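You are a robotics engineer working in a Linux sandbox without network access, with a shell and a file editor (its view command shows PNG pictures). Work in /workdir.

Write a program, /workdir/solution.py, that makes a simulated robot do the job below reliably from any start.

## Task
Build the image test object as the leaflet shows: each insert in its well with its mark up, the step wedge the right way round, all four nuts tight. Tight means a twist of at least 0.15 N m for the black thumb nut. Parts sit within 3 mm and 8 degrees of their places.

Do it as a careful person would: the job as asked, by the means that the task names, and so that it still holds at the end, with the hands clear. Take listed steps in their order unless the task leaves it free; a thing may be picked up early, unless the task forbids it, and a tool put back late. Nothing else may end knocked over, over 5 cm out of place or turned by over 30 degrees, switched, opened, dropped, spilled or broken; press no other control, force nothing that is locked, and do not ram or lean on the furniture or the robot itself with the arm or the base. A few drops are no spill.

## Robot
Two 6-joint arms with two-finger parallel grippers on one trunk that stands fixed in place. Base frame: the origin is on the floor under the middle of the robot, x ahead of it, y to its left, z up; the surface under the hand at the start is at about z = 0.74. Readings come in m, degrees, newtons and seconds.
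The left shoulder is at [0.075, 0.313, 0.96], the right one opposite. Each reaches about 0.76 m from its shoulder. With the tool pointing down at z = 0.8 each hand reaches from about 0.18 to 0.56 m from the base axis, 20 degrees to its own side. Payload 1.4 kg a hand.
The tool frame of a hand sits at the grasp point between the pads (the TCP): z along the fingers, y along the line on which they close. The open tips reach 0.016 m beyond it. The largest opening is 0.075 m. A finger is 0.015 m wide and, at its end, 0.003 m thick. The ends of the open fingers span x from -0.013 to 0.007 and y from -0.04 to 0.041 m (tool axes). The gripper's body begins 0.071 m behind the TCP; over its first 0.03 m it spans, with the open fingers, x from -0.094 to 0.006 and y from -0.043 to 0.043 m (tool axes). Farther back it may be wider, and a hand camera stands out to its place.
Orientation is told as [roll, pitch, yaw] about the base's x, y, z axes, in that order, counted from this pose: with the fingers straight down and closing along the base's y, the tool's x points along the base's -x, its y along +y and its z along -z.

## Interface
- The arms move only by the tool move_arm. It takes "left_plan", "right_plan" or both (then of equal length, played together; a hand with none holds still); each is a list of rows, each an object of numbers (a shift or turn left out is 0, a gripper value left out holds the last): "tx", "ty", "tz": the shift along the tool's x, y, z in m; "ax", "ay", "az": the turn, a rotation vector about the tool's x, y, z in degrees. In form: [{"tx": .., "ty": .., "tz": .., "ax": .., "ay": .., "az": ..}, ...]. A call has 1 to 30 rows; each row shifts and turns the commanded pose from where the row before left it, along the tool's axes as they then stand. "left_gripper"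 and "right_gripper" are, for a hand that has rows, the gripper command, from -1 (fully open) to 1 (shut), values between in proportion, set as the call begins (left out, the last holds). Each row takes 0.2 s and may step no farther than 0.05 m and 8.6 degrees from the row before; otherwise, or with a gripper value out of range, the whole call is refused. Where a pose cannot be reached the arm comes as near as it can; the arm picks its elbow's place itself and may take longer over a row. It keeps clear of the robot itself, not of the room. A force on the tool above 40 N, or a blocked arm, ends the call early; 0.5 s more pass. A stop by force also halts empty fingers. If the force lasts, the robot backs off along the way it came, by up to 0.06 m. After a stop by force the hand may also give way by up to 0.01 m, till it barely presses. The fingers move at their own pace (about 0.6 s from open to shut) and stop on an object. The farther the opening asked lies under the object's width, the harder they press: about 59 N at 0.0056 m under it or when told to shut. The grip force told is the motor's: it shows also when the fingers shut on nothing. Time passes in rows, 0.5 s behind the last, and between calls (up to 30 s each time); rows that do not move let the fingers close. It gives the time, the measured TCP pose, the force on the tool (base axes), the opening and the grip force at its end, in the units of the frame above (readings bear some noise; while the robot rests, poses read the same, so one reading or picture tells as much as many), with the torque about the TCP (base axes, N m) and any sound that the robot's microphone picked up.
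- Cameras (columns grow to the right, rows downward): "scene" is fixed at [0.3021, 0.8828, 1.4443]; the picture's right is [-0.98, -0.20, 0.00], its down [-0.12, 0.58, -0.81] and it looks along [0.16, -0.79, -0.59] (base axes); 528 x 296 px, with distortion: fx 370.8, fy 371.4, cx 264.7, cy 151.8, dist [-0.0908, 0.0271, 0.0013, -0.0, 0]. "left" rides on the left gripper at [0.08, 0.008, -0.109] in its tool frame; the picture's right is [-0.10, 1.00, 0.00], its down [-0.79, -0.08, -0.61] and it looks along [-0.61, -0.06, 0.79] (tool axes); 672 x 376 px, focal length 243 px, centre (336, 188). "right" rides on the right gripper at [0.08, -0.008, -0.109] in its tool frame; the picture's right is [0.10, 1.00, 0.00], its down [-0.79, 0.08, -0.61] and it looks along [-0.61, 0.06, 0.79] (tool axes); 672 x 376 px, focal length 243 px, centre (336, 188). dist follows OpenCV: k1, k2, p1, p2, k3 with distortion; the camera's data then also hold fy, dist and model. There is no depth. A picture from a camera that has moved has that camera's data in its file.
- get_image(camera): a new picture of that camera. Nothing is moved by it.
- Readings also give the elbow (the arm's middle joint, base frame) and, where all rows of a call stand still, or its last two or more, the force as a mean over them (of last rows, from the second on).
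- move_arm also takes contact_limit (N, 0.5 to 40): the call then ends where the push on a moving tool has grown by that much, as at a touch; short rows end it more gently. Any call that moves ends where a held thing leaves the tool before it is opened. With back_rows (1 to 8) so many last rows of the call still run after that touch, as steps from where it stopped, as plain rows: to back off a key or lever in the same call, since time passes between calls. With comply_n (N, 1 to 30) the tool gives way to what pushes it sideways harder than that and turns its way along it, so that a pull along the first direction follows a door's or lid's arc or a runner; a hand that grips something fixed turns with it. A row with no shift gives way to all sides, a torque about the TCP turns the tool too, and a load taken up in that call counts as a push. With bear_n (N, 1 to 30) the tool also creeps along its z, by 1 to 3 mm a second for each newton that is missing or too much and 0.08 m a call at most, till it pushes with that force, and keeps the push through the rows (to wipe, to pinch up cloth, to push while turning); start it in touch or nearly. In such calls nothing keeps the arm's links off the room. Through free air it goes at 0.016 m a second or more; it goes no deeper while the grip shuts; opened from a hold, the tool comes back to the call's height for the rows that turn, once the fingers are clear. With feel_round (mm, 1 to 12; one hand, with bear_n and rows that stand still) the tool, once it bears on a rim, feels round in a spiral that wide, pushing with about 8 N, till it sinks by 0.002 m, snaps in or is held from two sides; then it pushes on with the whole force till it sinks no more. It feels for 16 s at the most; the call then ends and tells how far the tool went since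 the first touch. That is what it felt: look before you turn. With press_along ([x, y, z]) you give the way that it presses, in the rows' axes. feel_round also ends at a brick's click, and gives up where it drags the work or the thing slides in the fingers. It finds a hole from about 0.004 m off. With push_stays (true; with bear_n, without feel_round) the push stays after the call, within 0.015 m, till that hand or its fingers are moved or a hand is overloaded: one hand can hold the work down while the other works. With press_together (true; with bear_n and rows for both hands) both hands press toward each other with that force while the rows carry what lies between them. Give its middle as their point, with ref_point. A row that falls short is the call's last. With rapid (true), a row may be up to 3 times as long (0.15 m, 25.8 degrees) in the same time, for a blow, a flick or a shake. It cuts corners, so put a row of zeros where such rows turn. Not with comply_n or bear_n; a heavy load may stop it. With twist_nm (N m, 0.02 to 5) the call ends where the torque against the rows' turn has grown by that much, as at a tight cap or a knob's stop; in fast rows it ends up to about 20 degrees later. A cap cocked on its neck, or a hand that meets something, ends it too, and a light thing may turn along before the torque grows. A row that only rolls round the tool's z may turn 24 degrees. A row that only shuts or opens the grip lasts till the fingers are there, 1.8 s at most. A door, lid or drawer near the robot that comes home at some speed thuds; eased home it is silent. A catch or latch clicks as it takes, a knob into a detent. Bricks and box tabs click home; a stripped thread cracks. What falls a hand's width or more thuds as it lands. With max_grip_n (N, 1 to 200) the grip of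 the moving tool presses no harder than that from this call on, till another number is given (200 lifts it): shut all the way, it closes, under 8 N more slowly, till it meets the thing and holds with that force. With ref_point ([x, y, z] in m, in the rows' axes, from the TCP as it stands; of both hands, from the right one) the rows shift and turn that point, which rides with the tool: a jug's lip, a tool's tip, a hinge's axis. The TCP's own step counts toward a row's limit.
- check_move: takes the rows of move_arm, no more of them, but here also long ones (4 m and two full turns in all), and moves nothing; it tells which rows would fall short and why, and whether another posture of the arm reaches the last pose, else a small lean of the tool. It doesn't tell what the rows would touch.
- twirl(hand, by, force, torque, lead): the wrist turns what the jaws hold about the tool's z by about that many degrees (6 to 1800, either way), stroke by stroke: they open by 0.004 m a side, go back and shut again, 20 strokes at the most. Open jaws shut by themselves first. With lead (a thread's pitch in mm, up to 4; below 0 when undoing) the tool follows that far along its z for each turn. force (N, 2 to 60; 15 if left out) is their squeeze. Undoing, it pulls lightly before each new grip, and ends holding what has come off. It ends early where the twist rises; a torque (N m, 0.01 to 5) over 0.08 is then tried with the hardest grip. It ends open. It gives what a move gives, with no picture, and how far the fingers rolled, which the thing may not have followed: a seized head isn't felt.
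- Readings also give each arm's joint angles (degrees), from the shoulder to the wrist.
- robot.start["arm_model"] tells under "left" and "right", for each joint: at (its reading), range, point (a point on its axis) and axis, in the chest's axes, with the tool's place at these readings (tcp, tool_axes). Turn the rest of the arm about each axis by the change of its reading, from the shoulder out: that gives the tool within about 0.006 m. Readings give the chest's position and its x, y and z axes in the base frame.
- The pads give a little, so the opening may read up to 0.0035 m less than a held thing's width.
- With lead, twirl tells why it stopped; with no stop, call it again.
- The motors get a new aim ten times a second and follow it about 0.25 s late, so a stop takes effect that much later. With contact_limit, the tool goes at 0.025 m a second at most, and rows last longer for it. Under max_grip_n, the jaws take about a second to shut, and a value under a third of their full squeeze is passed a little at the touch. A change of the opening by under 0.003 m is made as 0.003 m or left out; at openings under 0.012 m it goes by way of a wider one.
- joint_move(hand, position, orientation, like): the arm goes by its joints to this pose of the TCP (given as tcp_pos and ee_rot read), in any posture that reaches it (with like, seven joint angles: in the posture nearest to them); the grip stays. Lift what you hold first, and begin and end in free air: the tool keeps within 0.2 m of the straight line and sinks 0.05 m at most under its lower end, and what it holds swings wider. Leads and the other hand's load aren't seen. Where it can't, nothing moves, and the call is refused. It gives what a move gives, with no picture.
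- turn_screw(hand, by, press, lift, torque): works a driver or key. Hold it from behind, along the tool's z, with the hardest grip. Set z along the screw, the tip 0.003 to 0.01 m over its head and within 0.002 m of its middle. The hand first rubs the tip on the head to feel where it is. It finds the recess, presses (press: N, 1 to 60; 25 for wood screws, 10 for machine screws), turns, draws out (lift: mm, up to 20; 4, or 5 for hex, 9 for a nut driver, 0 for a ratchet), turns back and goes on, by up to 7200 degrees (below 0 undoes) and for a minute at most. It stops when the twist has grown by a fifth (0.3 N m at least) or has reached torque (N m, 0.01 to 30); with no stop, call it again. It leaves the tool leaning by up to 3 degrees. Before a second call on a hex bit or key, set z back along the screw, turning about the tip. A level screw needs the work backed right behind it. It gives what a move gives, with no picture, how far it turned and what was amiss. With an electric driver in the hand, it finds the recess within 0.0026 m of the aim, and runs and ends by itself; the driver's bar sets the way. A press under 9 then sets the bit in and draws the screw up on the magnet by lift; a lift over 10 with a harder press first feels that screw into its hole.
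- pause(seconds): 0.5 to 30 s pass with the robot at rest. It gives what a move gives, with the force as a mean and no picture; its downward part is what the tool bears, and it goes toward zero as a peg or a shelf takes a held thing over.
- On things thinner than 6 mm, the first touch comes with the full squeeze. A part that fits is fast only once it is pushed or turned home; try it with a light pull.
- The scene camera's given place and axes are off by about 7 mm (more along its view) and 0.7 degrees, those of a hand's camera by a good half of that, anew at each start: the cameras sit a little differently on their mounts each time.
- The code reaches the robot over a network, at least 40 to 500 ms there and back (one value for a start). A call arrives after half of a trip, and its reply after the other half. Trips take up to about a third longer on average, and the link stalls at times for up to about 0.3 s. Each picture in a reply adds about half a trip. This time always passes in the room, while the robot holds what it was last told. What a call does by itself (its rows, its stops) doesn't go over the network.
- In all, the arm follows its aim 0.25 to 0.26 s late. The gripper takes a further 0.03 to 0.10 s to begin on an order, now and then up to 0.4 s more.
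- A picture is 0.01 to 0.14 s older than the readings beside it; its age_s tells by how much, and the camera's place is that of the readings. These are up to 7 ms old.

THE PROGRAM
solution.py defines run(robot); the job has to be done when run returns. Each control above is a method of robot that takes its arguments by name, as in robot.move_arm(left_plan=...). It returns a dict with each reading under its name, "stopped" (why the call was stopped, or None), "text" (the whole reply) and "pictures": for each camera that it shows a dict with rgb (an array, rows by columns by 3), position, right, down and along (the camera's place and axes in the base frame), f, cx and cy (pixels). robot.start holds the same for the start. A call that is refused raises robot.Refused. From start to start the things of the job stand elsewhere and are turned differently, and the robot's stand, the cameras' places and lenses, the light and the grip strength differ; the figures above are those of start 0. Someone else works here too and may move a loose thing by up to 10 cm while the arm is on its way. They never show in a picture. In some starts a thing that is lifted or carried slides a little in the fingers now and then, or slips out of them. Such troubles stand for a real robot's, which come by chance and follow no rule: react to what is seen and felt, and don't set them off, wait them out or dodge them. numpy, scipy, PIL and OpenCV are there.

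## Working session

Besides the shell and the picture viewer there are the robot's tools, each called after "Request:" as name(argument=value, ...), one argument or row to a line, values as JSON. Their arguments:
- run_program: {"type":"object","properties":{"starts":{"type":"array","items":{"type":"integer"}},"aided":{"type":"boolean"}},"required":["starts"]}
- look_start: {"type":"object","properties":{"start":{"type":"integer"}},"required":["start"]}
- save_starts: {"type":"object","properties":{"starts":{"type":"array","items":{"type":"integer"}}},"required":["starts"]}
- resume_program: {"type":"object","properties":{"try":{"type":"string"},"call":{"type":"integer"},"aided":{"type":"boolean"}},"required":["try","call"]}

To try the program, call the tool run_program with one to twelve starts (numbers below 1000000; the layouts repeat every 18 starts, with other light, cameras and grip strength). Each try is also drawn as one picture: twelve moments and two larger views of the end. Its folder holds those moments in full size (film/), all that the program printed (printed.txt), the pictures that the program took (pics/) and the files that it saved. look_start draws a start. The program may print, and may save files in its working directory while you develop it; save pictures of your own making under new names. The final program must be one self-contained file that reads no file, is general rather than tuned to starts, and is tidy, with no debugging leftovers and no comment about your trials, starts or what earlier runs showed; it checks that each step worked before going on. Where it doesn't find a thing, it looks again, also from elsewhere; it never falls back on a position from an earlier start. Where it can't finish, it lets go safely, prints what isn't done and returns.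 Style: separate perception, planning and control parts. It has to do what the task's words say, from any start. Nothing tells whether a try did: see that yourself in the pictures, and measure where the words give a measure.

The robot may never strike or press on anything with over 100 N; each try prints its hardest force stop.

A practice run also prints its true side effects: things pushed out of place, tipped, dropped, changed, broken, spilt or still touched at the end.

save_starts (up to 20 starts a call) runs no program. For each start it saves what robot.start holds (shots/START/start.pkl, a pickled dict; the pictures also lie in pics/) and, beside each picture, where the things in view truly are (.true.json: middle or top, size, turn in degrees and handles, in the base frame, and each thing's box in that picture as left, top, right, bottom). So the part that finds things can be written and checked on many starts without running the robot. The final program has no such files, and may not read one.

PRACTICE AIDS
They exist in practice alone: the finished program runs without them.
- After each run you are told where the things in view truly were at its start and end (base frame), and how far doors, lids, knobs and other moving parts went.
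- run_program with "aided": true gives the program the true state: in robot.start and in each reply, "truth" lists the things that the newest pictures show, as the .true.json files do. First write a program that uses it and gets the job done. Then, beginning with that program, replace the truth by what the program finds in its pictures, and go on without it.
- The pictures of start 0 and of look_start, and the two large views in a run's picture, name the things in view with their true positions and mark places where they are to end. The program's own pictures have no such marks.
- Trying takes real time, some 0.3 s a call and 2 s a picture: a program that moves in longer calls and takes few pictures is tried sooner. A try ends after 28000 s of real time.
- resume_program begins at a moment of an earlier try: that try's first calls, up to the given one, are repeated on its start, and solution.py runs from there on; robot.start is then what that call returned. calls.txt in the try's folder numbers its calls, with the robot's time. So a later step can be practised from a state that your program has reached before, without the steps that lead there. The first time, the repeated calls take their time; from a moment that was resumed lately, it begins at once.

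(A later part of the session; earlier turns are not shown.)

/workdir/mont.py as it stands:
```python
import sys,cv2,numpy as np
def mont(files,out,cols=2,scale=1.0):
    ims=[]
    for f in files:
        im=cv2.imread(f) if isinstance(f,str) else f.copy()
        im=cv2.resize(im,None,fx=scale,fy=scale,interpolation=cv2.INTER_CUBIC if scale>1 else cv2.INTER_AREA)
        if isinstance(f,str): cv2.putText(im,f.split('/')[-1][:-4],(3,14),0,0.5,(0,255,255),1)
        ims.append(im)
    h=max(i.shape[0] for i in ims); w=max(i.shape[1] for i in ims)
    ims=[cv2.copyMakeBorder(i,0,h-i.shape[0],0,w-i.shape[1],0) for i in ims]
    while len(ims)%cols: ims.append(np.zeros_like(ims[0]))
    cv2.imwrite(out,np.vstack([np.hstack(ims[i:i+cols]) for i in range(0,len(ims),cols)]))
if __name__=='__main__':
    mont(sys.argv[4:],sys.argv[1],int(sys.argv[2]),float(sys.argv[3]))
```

```bash
cd /workdir && head -50 tmp/y1.py; echo ------; head -50 tmp/y2.py; echo -----; head -40 tmp/y3.py; echo; grep -l "spin\|mark" tmp/x*.py tmp/u*.py tmp/v*.py 2>/dev/null; sed -n 1,400p src/h_arm.py
```

```text
from dl import *
for r in sys.argv[1:]:
    D=load(r); H={}
    for i,l in enumerate(D['log']):
        T=l['truth'] or []; p=next((t for t in T if 'pink' in t['name']),None)
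        if not p: continue
        for t in T:
            if ('blue' in t['name'] or 'yellow' in t['name']) and abs(t['centre'][2]-.764)<.002:
                d=turn((0,0,-p['yaw']))@(np.array(t['centre'])-p['centre']); key=(t['name'][0],round((d[0]+.016)/.038),round(d[1]/.038))
                e=round(wrap(t['yaw']-p['yaw'],180 if key[0]=='b' else 72)); h=H.setdefault(key,[])
                if not h or abs(h[-1][1]-e)>1: h.append((l.get('call',i),e))
    print(r); [print('  ',k,v) for k,v in H.items()]
------
import devlog
from devlog import *
import g_plan
class R_: pass
job=restore('/workdir/runs/067_start2/ck20.pkl',R_()); b=job.bench
b.parts=[p for p in b.parts if p.kind is not PLUG]; blocks=b.blocks()
print([np.round(h,2) for h in b.ground.heaps() if abs(h[1])<.15])
for kind in (PLUG,SPACER,BLUE,NUT):
 for x in (.6,.64,.67,.7):
  out=[]
  for yaw in range(0,90,15):
    f=lying_pose((x,.01,TABLE+kind.radius),yaw); r=[]
    for tilts in (TILTS,[50],[60],[70]):
        r.append(min(effort(m,t,kind.across(inverse(f)@t)+TAKING/2,blocks) for m in job.arms for t in fallen_grasps(kind,f,tilts,4)))
    out.append('/'.join('%.0f'%v if v<99 else '-' for v in r))
  print(kind.name,x,out)
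-----
import devlog
from devlog import *
import g_plan,time
class R_: pass
job=restore('/workdir/runs/062_start13/ck10.pkl',R_()); b=job.bench
print(b.plate[:3,3],yaw_of(b.plate),[ (p.pose[:3,3],yaw_of(p.pose)) for p in b.likeliest(WEDGE)])
p=b.likeliest(WEDGE)[0]
for roll in (-50,-60,-70,-80,-90,-128,50,60,128):
  for yaw in (-1,):
    p.pose=flat_pose(.416,.252,.756,yaw)@pose(rotation=turn((0,roll,0))); t=time.time()
    c=g_plan.choose_righting(b,job.arms,p,TAKING) if p.fallen else g_plan.choose_grasp(b,job.arms,p,b.seats[9],TAKING)
    print(roll,yaw,c and (c[0].side,WEDGE.across(c[1]),round(180-lean_of(p.pose@c[1])),c[2] is not None and (c[2][:3,3].round(3),round(bearing(c[2][:3,2])))),round(time.time()-t,1))
m=[m for m in job.arms if m.side==1][0]; blocks=b.blocks(p)
print([s[:2,3].round(3).tolist() for s in itertools.islice(free_spots(b,WEDGE,[(m,-10)],[p.pose[:3,3]],p),12)])
T=fallen_grasps(WEDGE,p.pose,TILTS,4)
print(np.array([effort(m,t,WEDGE.across(inverse(p.pose)@t)+TAKING,blocks) for t in T]).reshape(4,-1).round(1))

from g_plan import *
# ----------------------------------------------------------------------------
# Control: one arm
# ----------------------------------------------------------------------------

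PARK = np.array([-25.0, 15, 90, 70, 90, 0])
GRIP_FORCE = 30


class Setback(Exception):
    """A step did not work."""


class OutOfReach(Setback):
    """An arm cannot take a pose."""


class Arm:
    """Moves an arm along joint paths, making up for the friction and the softness of its joints.

    lags holds how far each joint trails its command, going down and going up. held is the part
    in the fingers and grip its pose in the tool frame.
    """

    def __init__(self, robot, hand):
        self.robot, self.hand, self.model = robot, hand, ArmModel(robot.start, hand)
        self.lags = np.array([[-0.33, -0.7, -0.45, -0.35, -0.45, -0.42], [0.27, 0.7, 0.35, 0.4, 0.45, 0.42]])
        self.gains, self.held, self.grip = np.ones(3), None, None
        self.read(robot.start)
        self.anchor()

    def read(self, reply):
        """Takes the joints from a reply, refined by the tool pose, which is told more finely."""
        self.reply, self.width = reply, reply[self.hand + "_grip_width"]
        joints = np.array(reply[self.hand + "_joint angles"])[JOINTS]
        tool, jacobian = self.model.chain.jacobian(joints)
        weights = np.array([1000.0] * 3 + [1] * 3)
        system = np.vstack([jacobian * weights[:, None], np.eye(6)])
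        wanted = np.r_[difference(read_pose(reply, self.hand), tool) * weights, np.zeros(6)]
        self.joints = joints + np.linalg.lstsq(system, wanted, rcond=None)[0]

    @property
    def tool(self):
        return self.model.tool(self.joints)

    @property
    def held_width(self):
        return self.held.kind.across(inverse(self.grip))

    @property
    def load(self):
        """The force that pulls the tool down."""
        return -self.reply[self.hand + "_contact_force"][2]

    def anchor(self):
        """Sets the commanded pose to the present one, so that it is known exactly."""
        reply, hand = self.reply, self.hand
        self.command, self.adrift = read_pose(reply, hand), False
        with contextlib.suppress(self.robot.Refused):
            self.read(self.robot.joint_move(hand=hand, position=list(reply[hand + "_tcp_pos"]),
                                            orientation=list(reply[hand + "_ee_rot"]),
                                            like=list(reply[hand + "_joint angles"])))

    def commands(self, path, pushes, relax):
        """Joint commands that lead the path by friction and by the forces to be exerted.

        With relax they end where friction holds the joints from both sides. Also gives the way
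        that each joint last went.
        """
        middle, band = self.lags.mean(0), np.diff(self.lags, axis=0)[0] / 2
        load = UP * (self.held.kind.weight if self.held else 0)
        commands, ways = [], np.zeros(6)
        for before, joints, push in zip([self.joints] + path, path, np.broadcast_to(pushes, (len(path), 3))):
            ways = np.where(np.abs(joints - before) > 0.01, np.sign(joints - before), ways)
            commands.append(joints + middle + band * ways + self.model.lean(joints, push + load))
        return commands + [commands[-1], commands[-1] - band * ways] * relax, ways

    def rows(self, commands, scale):
        """The rows for joint commands, rounded as the robot rounds them, with the poses they give."""
        rows, reached = [], self.command
        for joints in commands:
            start, goal = reached, self.model.chain.forward(joints)
            whole = difference(goal, start)
            count = int(max(np.linalg.norm(whole[:3]) / 0.049, np.linalg.norm(whole[3:]) / 8.5) / scale) + 1
            for part in range(1, count + 1):
                step = inverse(reached) @ nudged(start, whole * part / count)
                shift, spin = np.round(step[:3, 3], 4), np.round(turn_of(step[:3, :3]), 2)
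                reached = reached @ pose(shift, turn(spin))
                rows.append((dict(zip(("tx", "ty", "tz", "ax", "ay", "az"), np.r_[shift, spin].tolist())), reached))
        return rows

    def send(self, rows, width, **options):
        if width is not None:
            options[self.hand + "_gripper"] = float(np.clip(1 - 2 * width / OPEN, -1, 1))
        for first in range(0, len(rows), 30):
            plan, poses = zip(*rows[first:first + 30])
            try:
                self.read(self.robot.move_arm(**{self.hand + "_plan": list(plan)}, **options))
            except self.robot.Refused as refusal:
                raise Setback(f"a move was refused ({refusal})") from refusal
            self.command = poses[-1]
            if self.reply["stopped"] or "out of reach" in self.reply["text"]:
                self.command, self.adrift = read_pose(self.reply, self.hand), True
                raise Setback((self.reply["stopped"] or self.out_of_reach()).split(";")[0])
        if self.held and not self.holds(self.held_width):
            raise Setback(f"the {self.held.kind.name} has left the fingers")

    def play(self, path, width=None, push=0.0, relax=True, free=False, **options):
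        """Follows a joint path. From a path through free air it learns the joints' lags."""
        commands, ways = self.commands(path, push, relax)
        self.send(self.rows(commands, 3 if options.get("rapid") else 1), width, **options)
        if free:
            self.lags += 0.5 * np.clip(path[-1] - self.joints, -0.4, 0.4) * [ways < 0, ways > 0]

    def slide(self, *tools, pace=0.01, **options):
        """Goes straight from one tool pose to the next."""
        path = [self.joints]
        for tool in tools:
            path += line(self.model, path[-1], tool, pace) or self.out_of_reach()
        self.play(path[1:], **options)

    def rise(self, height):
        """Goes straight up, or by the shoulder alone where the arm cannot."""
        tool = self.tool
        swing = np.eye(6)[1] * math.degrees(height / self.model.distance(tool[:3, 3]))
        path = lift(self.model, self.joints, tool[2, 3] + height, 0.015)
        self.play(path[1:] if path else [self.joints - swing * share for share in eased(height / 0.015)])

    def trace(self, tools, **options):
        """Goes through tool poses, one to a row."""
        self.play(follow(self.model, self.joints, tools) or self.out_of_reach(), **options)

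    def press(self, tools, depths, **options):
        """Goes through tool poses and bears straight down on each, as if to go so much deeper."""
        give = self.model.chain.jacobian(self.joints)[1][2] @ self.model.lean(self.joints, UP)
        self.trace(tools, push=np.outer(depths, -UP / give), relax=False, **options)

    def twist(self, tools, depth, torque, **options):
        """Presses through tool poses that turn what the fingers hold; tells whether that resisted with a torque."""
        try:
            self.press(tools, depth, twist_nm=torque, **options)
        except Setback as setback:
            if "torque grew" in str(setback):
                return True
            raise
        return False

    def travel(self, goal, blocks, width=None):
        """Goes over all blocks to some joint angles or to a tool pose."""
        joints = goal if goal.ndim == 1 else self.model.solve(goal)
        if joints is None:
            self.out_of_reach()
        if self.adrift:
            self.anchor()
        points = hand_points(round(max(self.width, width or 0), 2))
        if self.held:
            points = np.vstack([points, apply(self.grip, self.held.kind.bulk)])
        self.play(route(self.model, self.joints, joints, points, blocks), width, free=True)

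    def out_of_reach(self):
        raise OutOfReach(f"the {self.hand} arm does not reach there")

    def holds(self, width):
        return abs(self.width + 0.001 - width) < 0.0035

    def close(self, force=GRIP_FORCE):
        self.send([({"tz": 0.0}, self.command)], 0.0, max_grip_n=force)

    def release(self, width):
        """Stops pressing on what the fingers hold, then opens them."""
        self.held = None
        self.play([self.joints], relax=False)
        self.send([({"tz": 0.0}, self.command)], width)

    def picture(self):
        return self.robot.get_image(camera=self.hand)["pictures"][self.hand]

    def look(self, picture=None):
        view = View(picture or self.picture(), self.model.camera(self.joints), self.gains)
        return view.without([apply(self.tool, solid) for solid in hand_solids(self.width)], 3)

    def tune_camera(self):
        """Finds the camera's colour cast and its place on the hand; tells whether the fingers showed."""
        picture = self.picture()
        self.gains = self.gains * colour_gains(self.look(picture))
        return self.model.find_fingers([self.robot.start["pictures"][self.hand], picture], self.width)

    def find_held(self, view):
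        """Corrects the grip by how the held part shows; returns the view without that part."""
        kind, frame = self.held.kind, self.tool @ self.grip
        axes = turn((0, 0, bearing(self.tool[:3, 1]) - 90))
        trials = [(Sighting(view, kind, guess, [0.0007, 0.0005, 0.0025, 0.5, kind.sway, 3], axes=axes,
                            start=shifted(guess, axes @ (x, 0, z))), 1.2 if guess is frame else 1)
                  for guess in [frame] + kind.slips(frame) for x, z in box((0, 0.002, -0.002), (0, -0.003, -0.006))]
        best, _ = max(trials, key=lambda trial: trial[0].score * trial[1])
        if best.quality > 0.5:
            self.grip = inverse(self.tool) @ kind.turned_like(best.pose, frame)
        return view.without([] if kind is COVER else [apply(self.tool @ self.grip, kind.corners)], 2)
```

```bash
cd /workdir && ls src; grep -n "^class \|^def \|^    def " src/[c-g]*.py | head -170; cat sl; cat tmp/ov.py | head -40
```

```text
__pycache__
a_geom.py
b_edges.py
c_plate.py
d_parts.py
e_bench.py
f_model.py
g_plan.py
h_arm.py
head.txt
i_job.py
src/c_plate.py:20:def plate_shift(one, other):
src/c_plate.py:25:def colour_gains(view):
src/c_plate.py:34:def plate_shape(seats):
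src/c_plate.py:45:    def shape(eye, up):
src/c_plate.py:54:def plate_template(cell, yaw, scale):
src/c_plate.py:64:def guesses_by_colour(view, centre, distance):
src/c_plate.py:81:def edge_slants(colours):
src/c_plate.py:88:def guesses_by_edges(view, seats, plate, distance):
src/c_plate.py:105:def fit_plate(view, seats, guesses, spread, least):
src/d_parts.py:11:def likeness(colours, hue, tolerance):
src/d_parts.py:17:def prominence(light):
src/d_parts.py:23:def disc(size):
src/d_parts.py:27:def whiteness(colours):
src/d_parts.py:31:def blackness(colours):
src/d_parts.py:37:def peaks(score, least, most=14):
src/d_parts.py:43:def bars(evidence, least):
src/d_parts.py:54:def ring_edges(centre, outer, inner, count):
src/d_parts.py:59:def floor_height(view, point):
src/d_parts.py:66:class Kind:
src/d_parts.py:78:    def __init__(self, name, width, height, grip):
src/d_parts.py:82:    def span(self):
src/d_parts.py:86:    def across(self, grasp):
src/d_parts.py:90:    def resting(self, frame, floor):
src/d_parts.py:93:    def settled(self, frame):
src/d_parts.py:100:    def takes(self, yaws):
src/d_parts.py:104:    def holds(self, frame, ways):
src/d_parts.py:111:    def posts(self, frame):
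src/d_parts.py:115:    def with_mark(self, view, frame):
src/d_parts.py:119:    def doubtful(self, view, frame):
src/d_parts.py:123:    def turned_like(self, frame, other):
src/d_parts.py:128:    def rivals(self, frame):
src/d_parts.py:132:    def slips(self, frame):
src/d_parts.py:136:    def lodgings(self, depth):
src/d_parts.py:141:class Round(Kind):
src/d_parts.py:144:    def __init__(self, name, radius, height, grip, hue, contrast, bore=0.0, fillet=0.0006):
src/d_parts.py:151:    def outline(self, eye):
src/d_parts.py:155:    def shape(self, eye, up):
src/d_parts.py:167:    def patches(self, eye, up):
src/d_parts.py:177:    def blocks(self, frame):
src/d_parts.py:183:    def reversible(self):
src/d_parts.py:186:    def rivals(self, frame):
src/d_parts.py:189:    def posts(self, frame):
src/d_parts.py:192:    def guesses(self, view, centre, distance, deck):
src/d_parts.py:212:class Nut(Round):
src/d_parts.py:217:    def outline(self, eye):
src/d_parts.py:223:    def doubtful(self, view, frame):
src/d_parts.py:233:class Insert(Round):
src/d_parts.py:236:    def __init__(self, name, hue, contrast, repeats=0, mark_yaw=0):
src/d_parts.py:241:    def with_mark(self, view, frame):
src/d_parts.py:252:class Wedge(Kind):
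src/d_parts.py:265:    def across(self, grasp):
src/d_parts.py:268:    def takes(self, yaws):
src/d_parts.py:271:    def holds(self, frame, ways):
src/d_parts.py:282:    def doubtful(self, view, frame):
src/d_parts.py:287:    def rivals(self, frame):
src/d_parts.py:296:    def slips(self, frame):
src/d_parts.py:299:    def lodgings(self, depth):
src/d_parts.py:305:    def faces(eye, up):
src/d_parts.py:311:    def shape(self, eye, up):
src/d_parts.py:315:    def steps(self, eye):
src/d_parts.py:326:    def flank(self, x):
src/d_parts.py:334:    def patches(self, eye, up):
src/d_parts.py:339:    def blocks(self, frame):
src/d_parts.py:343:    def posts(self, frame):
src/d_parts.py:346:    def guesses(self, view, centre, distance, deck):
src/d_parts.py:360:class Cover(Kind):
src/d_parts.py:370:    def takes(self, yaws):
src/d_parts.py:374:    def shape(self, eye, up):
src/d_parts.py:377:    def patches(self, eye, up):
src/d_parts.py:381:    def blocks(self, frame):
src/d_parts.py:385:    def posts(self, frame):
src/d_parts.py:388:    def pinned(self, view, pixels, levels, rolls):
src/d_parts.py:403:    def guesses(self, view, centre, distance, deck):
src/d_parts.py:438:class Sighting:
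src/d_parts.py:444:    def __init__(self, view, kind, guess, spread, above=-1.0, **options):
src/d_parts.py:467:def best_sighting(view, kind, guesses, spread, **options):
src/d_parts.py:472:def detect(view, kind, centre, distance, fallen, deck=None):
src/e_bench.py:10:class Seat:
src/e_bench.py:14:    def __init__(self, kind, place, foot, depth, hollow=False):
src/e_bench.py:18:    def flaw(self, lodging):
src/e_bench.py:24:def leaflet():
src/e_bench.py:35:class Part:
src/e_bench.py:38:    def __init__(self, kind, frame, evidence=0.0, seat=None):
src/e_bench.py:42:    def update(self, sighting):
src/e_bench.py:56:    def fallen(self):
src/e_bench.py:59:    def doubt(self):
src/e_bench.py:65:class Ground:
src/e_bench.py:70:    def __init__(self):
src/e_bench.py:76:    def bare(self):
src/e_bench.py:79:    def add(self, view):
src/e_bench.py:86:    def clear(self, plate):
src/e_bench.py:91:    def depth_in(self, area):
src/e_bench.py:96:    def room(self, points, taken=False):
src/e_bench.py:104:    def heaps(self):
src/e_bench.py:111:class Bench:
src/e_bench.py:116:    def __init__(self):
src/e_bench.py:119:    def blocks(self, but=None):
src/e_bench.py:123:    def things(self, but):
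src/e_bench.py:135:    def room(self, points):
src/e_bench.py:141:    def track_plate(self, view, distance=0.12):
src/e_bench.py:158:    def home(self, seat):
src/e_bench.py:162:    def on_plate(self, frame):
src/e_bench.py:165:    def explains(self, sighting):
src/e_bench.py:173:    def sightings(self, view, kind, centre, distance, fallen):
src/e_bench.py:185:    def observe(self, views, fallen=False):
src/e_bench.py:206:    def remember(self, sighting):
src/e_bench.py:217:    def confirm(self, view, part):
src/e_bench.py:237:    def lodging(self, view, seat):
src/e_bench.py:250:    def open_seats(self):
src/e_bench.py:253:    def missing(self, kind):
src/e_bench.py:256:    def loose_parts(self):
src/e_bench.py:259:    def likeliest(self, kind):
src/f_model.py:11:def hand_solids(width):
src/f_model.py:22:def finger_shape(width):
src/f_model.py:34:def read_pose(reply, hand):
src/f_model.py:40:class ArmModel:
src/f_model.py:47:    def __init__(self, start, hand):
src/f_model.py:57:    def adjust(self, errors):
src/f_model.py:64:    def find_fingers(self, pictures, width):
src/f_model.py:73:    def bend(self, true_joints):
src/f_model.py:79:    def tool(self, joints):
src/f_model.py:85:    def camera(self, joints):
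src/f_model.py:88:    def azimuth(self, point):
src/f_model.py:91:    def distance(self, points):
src/f_model.py:94:    def solve(self, goal, seed=None, elbow=17, margin=2):
src/f_model.py:110:    def lean(self, joints, force):
src/f_model.py:114:    def calibrate(self, sightings, anchor):
src/g_plan.py:10:def hand_points(width):
src/g_plan.py:14:def clearance(points, blocks, enough=0.03):
src/g_plan.py:29:def halos(blocks):
src/g_plan.py:35:def eased(steps):
src/g_plan.py:44:def follow(model, start, tools):
src/g_plan.py:54:def line(model, start, goal, pace=0.015):
src/g_plan.py:62:def rolls(tool, frame, angle):
src/g_plan.py:67:def sweep(model, start, goal):
src/g_plan.py:82:def lift(model, start, level, pace=0.025):
src/g_plan.py:95:def route(model, start, goal, points, blocks):
src/g_plan.py:111:def viewpoint(model, blocks, target, height, swing, least_tilt=0):
src/g_plan.py:134:def grasp_pose(kind, yaw, tilt):
src/g_plan.py:141:def headroom(kind, frame, tool):
src/g_plan.py:146:def effort(model, tool, width, blocks):
src/g_plan.py:160:def efforts(model, kind, frame, room, blocks, least_tilt, yaws):
src/g_plan.py:169:def spins(kind):
src/g_plan.py:173:def stroke(model, frame, blocks):
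src/g_plan.py:182:def seat_efforts(model, bench, seat, blocks):
src/g_plan.py:192:def free_spots(bench, kind, hands, near, but=None):
src/g_plan.py:211:def choose_grasp(bench, models, part, seat, room):
src/g_plan.py:235:def fallen_grasps(kind, frame, tilts, ways):
src/g_plan.py:241:def choose_righting(bench, models, part, room):
src/g_plan.py:247:    def easiest(model, frame, tilts, ways, room):
src/g_plan.py:253:    def tipped(takes, tool):
src/g_plan.py:256:    def laid(model, takes, place, yaw):
src/g_plan.py:280:def choose_spin(model, kind, grip, frame, blocks):
src/g_plan.py:296:def handles(bench):
src/g_plan.py:307:def carried(places, points):
src/g_plan.py:313:def place_efforts(bench, models, places):
src/g_plan.py:327:def plate_route(bench, models):
src/g_plan.py:352:def choose_haul(bench, models, places):
#!/bin/sh
# sl RUN from to [width]: slice of the dev log
awk -F'[[ ]' -v a=$2 -v b=$3 '$2>=a && $2<=b' /workdir/runs/$1/dev.txt | sed 's/<fill//; s/  */ /g; s/\[ /[/g; s/ \]/]/g; s/ insert//; s/ [0-9]*s\]/]/' | grep -v "release\|<let_go\|torque grew" | cut -c1-${4:-130}
import sys; sys.path[:0]=['/workdir','/workdir/src']
import pickle,cv2,numpy as np
from a_geom import *
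from mont import mont
def proj(T,X): Y=apply(inverse(T),X); return Y[...,:2]/Y[...,2:]*243.3+[335.5,187.5]
def back(T,uv,z):
    r=np.c_[(np.atleast_2d(uv)-[335.5,187.5])/243.3,np.ones(len(np.atleast_2d(uv)))]@T[:3,:3].T; return T[:3,3]+r*((z-T[2,3])/r[:,2:])
def crop(rgb,c,hw,hh,sc,gamma=1):
    M=np.array([[sc,0,-(c[0]-hw)*sc],[0,sc,-(c[1]-hh)*sc]],float)
    im=cv2.warpAffine(np.ascontiguousarray(rgb[...,::-1]),M,(int(2*hw*sc),int(2*hh*sc)),flags=cv2.INTER_CUBIC)
    return (255*(im/255)**gamma).astype('u1'),M
def draw(im,M,uv,col=(0,0,255),closed=False,dots=False):
    p=(np.atleast_2d(uv)@M[:,:2].T+M[:,2])
    if dots:
        for x in p:
            if np.isfinite(x).all() and abs(x).max()<1e4: cv2.circle(im,tuple((x*16).astype(int)),16,col,-1,cv2.LINE_AA,4)
    else: cv2.polylines(im,[(p*16).astype('i4')],closed,col,1,cv2.LINE_AA,4)
def ring(c,r,n=48):
    a=np.arange(n)*2*np.pi/n; return np.array(c)+r*np.c_[np.cos(a),np.sin(a),0*a]
```

```bash
cd /workdir && sed -n 1,33p src/e_bench.py; sed -n 137,160p src/e_bench.py; sed -n 237,249p src/e_bench.py; sed -n 233,251p src/d_parts.py; sed -n 420,470p src/d_parts.py; sed -n 1,20p src/c_plate.py; sed -n 169,181p src/g_plan.py; sed -n 280,294p src/g_plan.py; ls runs/071_start615067/pics | tail -30 | tr '\n' ' '; cat runs/071_start615067/pics/$(ls runs/071_start615067/pics | grep json | tail -1); ls runs/071_start615067/film; tail -5 runs/071_start615067/calls.txt | cut -c1-250
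```

```text
from d_parts import *
# ----------------------------------------------------------------------------
# Perception: the leaflet's seats, and what is known of the bench
# ----------------------------------------------------------------------------

TRUNK = np.array([(0, 0, 0, 0.165, 0.5, 0, 0.865)] + [(0.075, y, 0, 0, 0, 0.07, 1.05) for y in (0.313, -0.313)])
COVER_TOP = SPACER.height + COVER.sheet


class Seat:
    """A part's place on the plate. depth is how far the part goes down from where it first touches,
    sunk how much of it is then hidden in a hollow, and play how far its mark may be turned."""

    def __init__(self, kind, place, foot, depth, hollow=False):
        self.kind, self.depth, self.sunk = kind, depth, depth + 0.001 if hollow else -0.001
        self.frame, self.play = pose((*place, foot + kind.height / 2)), 5.5

    def flaw(self, lodging):
        """How far a pose, from that of the seat, is from home. Up to 1 will do."""
        yaw = wrap(yaw_of(lodging), self.kind.symmetry) if self.kind.symmetry else 0
        return max(lodging[2, 3] / (0.004 if self.kind is SPACER else 0.0025), abs(yaw) / self.play)


def leaflet():
    """The seats in the order of the leaflet's steps. The nuts begin farthest from the loose inserts."""
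    wells = {BLUE: [(-1, 1), (0, 0), (1, -1)], YELLOW: [(0, 1), (1, 0), (-1, -1)], GREEN: [(1, 1), (-1, 0), (0, -1)]}
    return ([Seat(kind, WELLS[well], -WELL_DEPTH, WELL_DEPTH, True) for kind in wells for well in wells[kind]]
            + [Seat(WEDGE, SLOT, -WELL_DEPTH, WELL_DEPTH, True)]
            + [Seat(SPACER, stud, 0, STUD_HEIGHT) for stud in STUDS]
            + [Seat(COVER, (0, 0), SPACER.height, STUD_HEIGHT - SPACER.height)]
            + [Seat(NUT, stud, COVER_TOP, STUD_HEIGHT - COVER_TOP) for stud in sorted(STUDS, reverse=True)]
            + [Seat(PLUG, (0, 0), COVER_TOP, COVER.height - COVER.sheet, True)])

        grid = self.ground.grid[..., :2]
        return self.ground.room(points, sum(np.linalg.norm(grid - part.pose[:2, 3], axis=2) < part.kind.span
                                            for part in self.loose_parts() if part.kind is not COVER))

    def track_plate(self, view, distance=0.12):
        """Finds the plate in a view, near where it lay if it is still there; returns the fit or None."""
        fit, spread = None, [0.006] * 3 + [1.0] * 3
        if self.plate is not None:
            fit = fit_plate(view, self.filled, [levelled(self.plate, PLATE_TOP)], spread, 50)
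        if fit is None or fit.quality < 0.7:
            if self.filled:
                guesses = guesses_by_edges(view, self.filled, self.plate, distance)
            else:
                guesses = guesses_by_colour(view, WORK_CENTRE if self.plate is None else self.plate[:3, 3], distance)
                spread = [0.02] * 3 + [5] * 3
            fits = filter(None, [fit, fit_plate(view, self.filled, guesses, spread, 90)])
            fit = max(fits, key=lambda fit: fit.support, default=None)
        if fit:
            self.plate = fit.pose
        return fit

    def home(self, seat):
        """Where a seat's part belongs, with the plate taken to lie level on the table as in blocks."""
        return levelled(self.plate, PLATE_TOP) @ seat.frame
    def lodging(self, view, seat):
        """The pose of its part from that of a seat; None if no such part shows there."""
        frame, kind = self.plate @ seat.frame, seat.kind
        solids = [apply(self.plate @ other.frame, other.kind.corners) for other in self.filled
                  if other.frame[2, 3] > seat.frame[2, 3] - 0.008 and other.kind is not COVER
                  and apart(self.plate @ other.frame, view.camera) < apart(frame, view.camera) - 0.01]
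        if kind is SPACER:
            solids.append(apply(frame, box((-0.003, 0.003), (-0.003, 0.003), (0.009, 0.022))))
        best = best_sighting(view.without(solids, 1), kind, [frame @ way for way in kind.lodgings(seat.depth)],
                             [0.0005, 0.0005, 0.004, 0.5, 0.5, 1], above=seat.sunk - kind.height / 2)
        found, shows = inverse(frame) @ best.pose, best.quality > kind.decoy and best.colour > 0.5
        return found if shows and found[2, 3] > -0.0035 - kind.neck else None

class Insert(Round):
    """An insert. The dark mark on its white label repeats so many times a turn, first at mark_yaw."""

    def __init__(self, name, hue, contrast, repeats=0, mark_yaw=0):
        super().__init__(name, 0.011, 0.028, 0.014, hue, contrast, fillet=0.0012)
        self.repeats, self.mark_yaw, self.symmetry = repeats, mark_yaw, repeats and 360 // repeats
        self.top = circle_edges((0, 0, self.height / 2 - 0.0007), 0.0083, -self.contrast, 24)

    def with_mark(self, view, frame):
        if not self.repeats:
            return frame
        label = level_grid((0, 0), 0.0075, 0.0003, self.height / 2)
        light = sample(view.image, view.project(apply(frame, label)), 0).sum(2) + 1e-6
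        ink = 1 - light / cv2.morphologyEx(light, cv2.MORPH_CLOSE, disc(15))
        spots = label @ (1, 1j, 0)
        wave = ink * np.exp(1j * self.repeats * np.angle(spots) - ((np.abs(spots) - 0.0045) / 0.0018) ** 2)
        return spun(frame, np.degrees(np.angle(wave.sum())) / self.repeats - self.mark_yaw)


                         for radius in (0.0155, 0.007))
            return list(frames[np.argsort(0.3 * (bore - rim) - holes)[:8]])

        yield (likeliest(self.pinned(view, pixels, *ways))
               for ways in (([level], [0]), (TABLE + np.arange(0.008, 0.1, 0.009), range(-30, 31, 5))))


BLUE = Insert("blue insert", (0.04, 0.21, 0.75), (-0.6, -0.4, 0), repeats=2, mark_yaw=45)
YELLOW = Insert("yellow insert", (0.6, 0.39, 0.01), (0.25, 0.25, -1), repeats=5)
GREEN = Insert("green insert", (0.05, 0.78, 0.17), (-0.5, 0, -0.5))
SPACER = Round("spacer", 0.008, 0.018, 0.006, GREY_HUE, WHITE, bore=0.0034)
NUT = Nut("nut", 0.0122, 0.014, 0.0045, GREY_HUE, BLACK, bore=0.003)
PLUG = Round("red plug", 0.012, 0.022, 0.0135, (0.87, 0.07, 0.06), (0, -0.6, -0.4), fillet=0.002)
WEDGE = Wedge("step wedge", 0.016, 0.028, 0.013)
COVER = Cover("cover", 0.036, 0.019, 0.0085)
KINDS = [BLUE, YELLOW, GREEN, PLUG, COVER, WEDGE, NUT, SPACER]


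class Sighting:
    """A kind of part fitted to a view from a guess, and how well its edges and colours agree.

    Only what lies above a height in the part's frame is taken to show.
    """

    def __init__(self, view, kind, guess, spread, above=-1.0, **options):
        def shape(eye, up):
            rows = kind.shape(eye, up)
            return rows[rows[:, 2] > above]

        fit = Fit([view], shape, guess, spread, **options)
        self.view, self.kind, self.quality = view, kind, fit.quality
        self.pose = kind.with_mark(view, fit.pose) if lean_of(fit.pose) < 20 else fit.pose
        if kind.reversible and lean_of(fit.pose) > 110:
            self.pose = overturned(fit.pose)
        self.share = fit.matches[0].share
        points, hues = kind.patches(apply(inverse(fit.pose), view.eye), fit.pose[2, :3])
        self.patches = apply(fit.pose, points)
        colours = view.from_above(self.patches[None])[0]
        seen = np.isfinite(colours).all(1) & (points[:, 2] > above)
        tolerance = {WEDGE: 0.1, COVER: 0.1, SPACER: 0.15}.get(kind, 0.22)
        self.colour = likeness(colours[seen], hues[seen], tolerance).sum() / max(seen.sum(), 1)
        self.score = self.colour * (fit.support - 0.5 * (len(fit.misses) - fit.support))
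        self.good = (self.quality > 0.55 and self.colour > 0.7 and self.share > 0.45
                     and not kind.doubtful(view, fit.pose))
        self.range = np.linalg.norm(fit.pose[:3, 3] - view.eye)


def best_sighting(view, kind, guesses, spread, **options):
    sightings = [Sighting(view, kind, guess, spread, **options) for guess in guesses]
    return max(sightings, key=lambda sighting: (sighting.good, sighting.score), default=None)

from b_edges import *
# ----------------------------------------------------------------------------
# Perception: the pink plate (+x toward its slot, +y away from its chest wall side)
# ----------------------------------------------------------------------------

TABLE = 0.74
PLATE_TOP = 0.76
PLATE_HALF = np.array([0.1, 0.0675])
PLATE_CORNERS = box(*np.outer(PLATE_HALF, (-1, 1)), (0,))
WELL_RADIUS, WELL_DEPTH = 0.0115, 0.01
WELLS = {(column, row): (-0.016 + 0.038 * column, 0.038 * row) for column in (-1, 0, 1) for row in (-1, 0, 1)}
SLOT, SLOT_HALF = (0.05925, 0.0), (0.00875, 0.03675)
STUDS = [(-0.086, -0.054), (0.086, 0.054), (-0.086, 0.054), (0.086, -0.054)]
STUD_RADIUS, STUD_HEIGHT = 0.003, 0.031
TABLE_COLOUR = np.array([0.72, 1.3, 0.98])
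WORK_CENTRE = np.array([0.45, 0.0, PLATE_TOP])
PINK = (1, -0.3, 0)


def plate_shift(one, other):
def spins(kind):
    return range(0, 360, kind.symmetry or YAWS[1])


def stroke(model, frame, blocks):
    """The effort of turning a nut at frame clockwise, and the hand's first and last yaw in that frame."""
    yaws = model.azimuth(frame[:3, 3]) - yaw_of(frame) + np.arange(108, -109, -12)
    gains = [1 - effort(model, frame @ grasp_pose(NUT, yaw, 0), NUT.width + 0.01, blocks) / 6 for yaw in yaws]
    gain, first, last = max((sum(gains[first:last + 1]), first, last)
                            for first, last in itertools.combinations(range(len(yaws)), 2))
    return 8 * (1 - gain / len(yaws)) if gain > 3 else math.inf, yaws[first], yaws[last]


def choose_spin(model, kind, grip, frame, blocks):
    """The turn about its axis with which a held part is put at frame most easily; None if none will do."""
    cost, spin = min((effort(model, spun(frame, spin) @ inverse(grip), kind.width + LEAVING, blocks), spin)
                     for spin in spins(kind))
    return spin if cost < math.inf else None


# ----------------------------------------------------------------------------
# Planning: bringing the plate within reach
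# ----------------------------------------------------------------------------

WEB = Kind("web between two wells", 0.015, WELL_DEPTH, 0.0025)
LEDGE = Kind("ledge beside the slot", PLATE_HALF[0] - SLOT[0] - SLOT_HALF[0], WELL_DEPTH, 0.0025)
PLATE_RIM = np.vstack([rectangle_edges((0, 0, 0), *PLATE_HALF, ANY, 0.016)[:, :2], PLATE_CORNERS[:, :2]])

453_right.json 453_right.png 464_left.json 464_left.png 468_left.json 468_left.png 480_left.json 480_left.png 516_left.json 516_left.png 519_left.json 519_left.png 529_right.json 529_right.png 542_left.json 542_left.png 546_left.json 546_left.png 556_left.json 556_left.png 598_left.json 598_left.png 601_left.json 601_left.png 611_right.json 611_right.png 615_right.json 615_right.png 621_right.json 621_right.png {"position": [0.2934, -0.0611, 0.9465], "right": [-0.7802, 0.6255, -0.0003], "down": [0.4813, 0.6006, 0.6384], "along": [0.3995, 0.498, -0.7697], "f": 243.3, "cx": 336.0, "cy": 188.0, "age_s": 0.041}00_0s.png
01_40s.png
02_76s.png
03_150s.png
04_217s.png
05_306s.png
06_436s.png
07_607s.png
08_834s.png
09_982s.png
10_1155s.png
11_1282s.png
567 1274.0 s move_arm
568 1275.1 s move_arm
569 1276.1 s move_arm
570 1277.0 s move_arm
571 1281.5 s move_arm
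```

```bash
cd /workdir && nproc && grep -n "class View" -A45 src/*.py | cut -d- -f3- | head -70; sed -n 22,33p src/c_plate.py; sed -n 86,125p src/c_plate.py; sed -n 40,92p src/f_model.py; ls tmp/*.py | tr '\n' ' '; ls; cat tmp/dl.py
```

```text
2
src/b_edges.py:12:class View:
    """A picture in linear light, with the pose of its camera."""

    def __init__(self, picture, camera, gains=(1, 1, 1)):
        linear = (picture["rgb"].astype(np.float32) / 255) ** GAMMA * np.float32(gains)
        self.image = cv2.GaussianBlur(linear, (0, 0), 0.7)
        self.camera = camera
        self.focal = picture["f"]
        self.centre = np.array([picture["cx"], picture["cy"]]) - 0.5
        self.hidden = np.zeros(linear.shape[:2], np.uint8)

    @property
    def eye(self):
        return self.camera[:3, 3]

    def project(self, points):
        local = (points - self.eye) @ self.camera[:3, :3]
        return local[..., :2] / np.maximum(local[..., 2:], 1e-3) * self.focal + self.centre

    def rays(self, pixels):
        flat = (np.asarray(pixels, float) - self.centre) / self.focal
        return np.concatenate([flat, np.ones(flat.shape[:-1] + (1,))], -1) @ self.camera[:3, :3].T

    def on_level(self, pixels, height):
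        rays = self.rays(pixels)
        return self.eye + rays * ((height - self.eye[2]) / np.minimum(rays[..., 2:], -1e-3))

    def without(self, solids, margin):
        """The same view with convex solids, each given by its corners, counted as hiding it."""
        mask = np.zeros_like(self.hidden)
        for corners in solids:
            corners = corners[(corners - self.eye) @ self.camera[:3, 2] > 0.02]
            if len(corners) > 2:
                hull = cv2.convexHull(np.round(self.project(corners)).astype(np.int32))
                cv2.fillConvexPoly(mask, hull, 1)
        view = copy.copy(self)
        view.hidden = self.hidden | cv2.dilate(mask, np.ones((2 * margin + 1,) * 2, np.uint8))
        return view

    def from_above(self, grid):
        """Colours at a grid of points; not a number where they are out of sight."""
        pixels = self.project(grid)
        colours = sample(self.image, pixels)
        colours[sample(self.hidden, pixels, 1) > 0] = np.nan
        return colours

    return np.linalg.norm(apply(one, PLATE_CORNERS) - apply(other, PLATE_CORNERS), axis=1).max()


def colour_gains(view):
    """White balance that gives the bare table its usual colour."""
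    colours = view.from_above(level_grid(WORK_CENTRE - (0.1, 0, 0), 0.2, 0.005, TABLE))
    colours = colours[np.isfinite(colours).all(2)] + 1e-3
    shares = colours / colours.mean(1, keepdims=True)
    greenness = shares[:, 1] - shares[:, 0]
    return np.float32(TABLE_COLOUR / np.median(shares[greenness >= np.percentile(greenness, 60)], 0))




def guesses_by_edges(view, seats, plate, distance):
    """The likeliest poses of the plate within some distance of where it lay, also where the cover dims its colour."""
    cell, margin = 0.003, 42
    rows = plate_shape(seats)(UP, UP)[::2]
    layers = {z: edge_slants(view.from_above(level_grid(plate[:3, 3], distance + margin * cell, cell, PLATE_TOP + z)))
              for z in set(rows[:, 2])}
    size, found = len(layers[0]) - 2 * margin, []
    for yaw in yaw_of(plate) + np.arange(-75, 76, 3):
        corners = np.round(rows[:, :3] @ turn((0, 0, yaw)).T / cell).astype(int) + margin
        slants = np.complex64((rows[:, 6:9] @ turn((0, 0, yaw)).T @ (1, -1j, 0)) ** 2)
        votes = sum(slant * layers[z][y:y + size, x:x + size]
                    for (x, y, _), z, slant in zip(corners, rows[:, 2], slants))
        _, score, _, place = cv2.minMaxLoc(np.float32(votes.real))
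        found.append((score, flat_pose(*(plate[:2, 3] + cell * (np.array(place) - size // 2)), PLATE_TOP, yaw)))
    return [guess for _, guess in sorted(found, key=lambda entry: -entry[0])[:6]]


def fit_plate(view, seats, guesses, spread, least):
    """The best fit of the plate from some guesses; None if fewer than so many edge points show."""
    shape = plate_shape(seats)
    best = max((Fit([view], shape, guess, spread, (9, 7, 5, 4, 3, 2.5, 2, 2)) for guess in guesses),
               key=lambda fit: fit.support)
    return best if best.support > least and best.quality > 0.47 else None
class ArmModel:
    """An arm's chain with its errors: joint offsets, a drift of the readings, the base's shift
    and tilt, the fingers' shift and the camera's turn."""

    SPREADS = np.repeat([0.7, 1.5, 3, 1.5, 0.012, 0.012, 0.7, 0.0015, 0.5], [1, 2, 2, 1, 3, 3, 2, 3, 3])
    DRIFT_WEIGHTS = np.array([57.3] * 3 + [8.0] * 3)

    def __init__(self, start, hand):
        self.chain = Chain(start, hand)
        self.side = 1 if hand == "left" else -1
        self.shoulder = self.chain.points[0]
        picture = start["pictures"][hand]
        axes = orthonormal(np.array([picture["right"], picture["down"], picture["along"]]).T)
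        self.seen_mount = inverse(read_pose(start, hand)) @ pose(picture["position"], axes)
        self.known, self.misfit = [], 0.0
        self.adjust(np.zeros(len(self.SPREADS)))

    def adjust(self, errors):
        self.errors = errors
        self.offsets, self.drift, shift, tilt, fingers, camera = np.split(errors, [6, 9, 12, 14, 17])
        self.base = pose(self.shoulder + shift, turn((*tilt, 0))) @ pose(-self.shoulder)
        self.fingers = pose(fingers)
        self.mount = pose(rotation=turn(camera)) @ self.seen_mount

    def find_fingers(self, pictures, width):
        """Places the camera on the hand by where the finger tips show; tells whether they did."""
        views = [View(picture, self.seen_mount) for picture in pictures]
        fit = Fit(views, finger_shape(width), np.eye(4), [0.004] * 3 + [0.4] * 3, (14, 12, 9, 6, 4, 2.5, 2))
        if fit.quality > 0.6:
            self.seen_mount = inverse(fit.pose) @ self.seen_mount
            self.adjust(self.errors)
        return fit.quality > 0.6

    def bend(self, true_joints):
        """How far the joints truly stand from their readings."""
        slopes = self.chain.jacobian(true_joints)[1] * self.DRIFT_WEIGHTS[:, None]
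        drift = np.r_[self.drift, 0, 0, 0] * self.DRIFT_WEIGHTS
        return self.offsets + slopes.T @ np.linalg.solve(slopes @ slopes.T + 0.045 ** 2 * np.eye(6), drift)

    def tool(self, joints):
        true_joints = joints + self.offsets
        for _ in range(5):
            true_joints = joints + self.bend(true_joints)
        return self.base @ self.chain.forward(true_joints) @ self.fingers

    def camera(self, joints):
        return self.tool(joints) @ self.mount

    def azimuth(self, point):
        return bearing(point[:2] - self.shoulder[:2])

    def distance(self, points):
        return np.linalg.norm(points[..., :2] - self.shoulder[:2], axis=-1)
tmp/a1.py tmp/a10.py tmp/a11.py tmp/a12.py tmp/a13.py tmp/a14.py tmp/a15.py tmp/a16.py tmp/a17.py tmp/a18.py tmp/a19.py tmp/a2.py tmp/a20.py tmp/a3.py tmp/a4.py tmp/a5.py tmp/a6.py tmp/a7.py tmp/a8.py tmp/a9.py tmp/an.py tmp/an2.py tmp/an3.py tmp/b1.py tmp/b2.py tmp/b3.py tmp/b4.py tmp/b5.py tmp/b6.py tmp/ba.py tmp/c1.py tmp/ck.py tmp/dev_solution.py tmp/e1.py tmp/e10.py tmp/e11.py tmp/e12.py tmp/e13.py tmp/e14.py tmp/e15.py tmp/e16.py tmp/e17.py tmp/e18.py tmp/e19.py tmp/e2.py tmp/e20.py tmp/e21.py tmp/e22.py tmp/e23.py tmp/e24.py tmp/e25.py tmp/e26.py tmp/e27.py tmp/e28.py tmp/e29.py tmp/e3.py tmp/e30.py tmp/e31.py tmp/e32.py tmp/e4.py tmp/e5.py tmp/e6.py tmp/e7.py tmp/ed.py tmp/f1.py tmp/fit1.py tmp/fz.py tmp/g1.py tmp/g10.py tmp/g11.py tmp/g12.py tmp/g13.py tmp/g2.py tmp/g3.py tmp/g4.py tmp/g5.py tmp/g6.py tmp/g7.py tmp/g8.py tmp/g9.py tmp/h1.py tmp/h2.py tmp/h3.py tmp/h4.py tmp/h5.py tmp/h6.py tmp/h7.py tmp/h_arm_old.py tmp/l1.py tmp/l2.py tmp/lf.py tmp/lf2.py tmp/lf3.py tmp/mk.py tmp/n1.py tmp/n2.py tmp/n3.py tmp/n4.py tmp/n5.py tmp/n6.py tmp/n7.py tmp/ov.py tmp/p1.py tmp/p2.py tmp/p3.py tmp/p4.py tmp/p5.py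 tmp/p6.py tmp/q1.py tmp/q2.py tmp/q3.py tmp/q4.py tmp/q5.py tmp/q6.py tmp/q7.py tmp/rect.py tmp/search.py tmp/solution_032.py tmp/solution_052.py tmp/solution_061.py tmp/solution_069.py tmp/solution_071.py tmp/survey_exp.py tmp/synth.py tmp/t1.py tmp/t2.py tmp/t3.py tmp/t4.py tmp/t5.py tmp/t6.py tmp/t7.py tmp/t8.py tmp/tips.py tmp/u1.py tmp/u2.py tmp/u3.py tmp/u4.py tmp/v1.py tmp/v2.py tmp/v3.py tmp/w1.py tmp/w2.py tmp/w3.py tmp/w4.py tmp/w5.py tmp/w6.py tmp/w7.py tmp/w8.py tmp/w9.py tmp/wa.py tmp/x1.py tmp/x10.py tmp/x11.py tmp/x12.py tmp/x13.py tmp/x14.py tmp/x2.py tmp/x3.py tmp/x4.py tmp/x5.py tmp/x9.py tmp/xa.py tmp/xb.py tmp/xc.py tmp/y1.py tmp/y2.py tmp/y3.py tmp/z1.py NOTES.md
__pycache__
build.py
core0.py
dev.py
dev.txt
devlog.py
dl.py
ev
kin.py
lg
mont.py
pics
r
runs
shots
show.py
sl
solution.py
src
start0
tmp
vis.py
xs
xwcat: tmp/dl.py: No such file or directory
```

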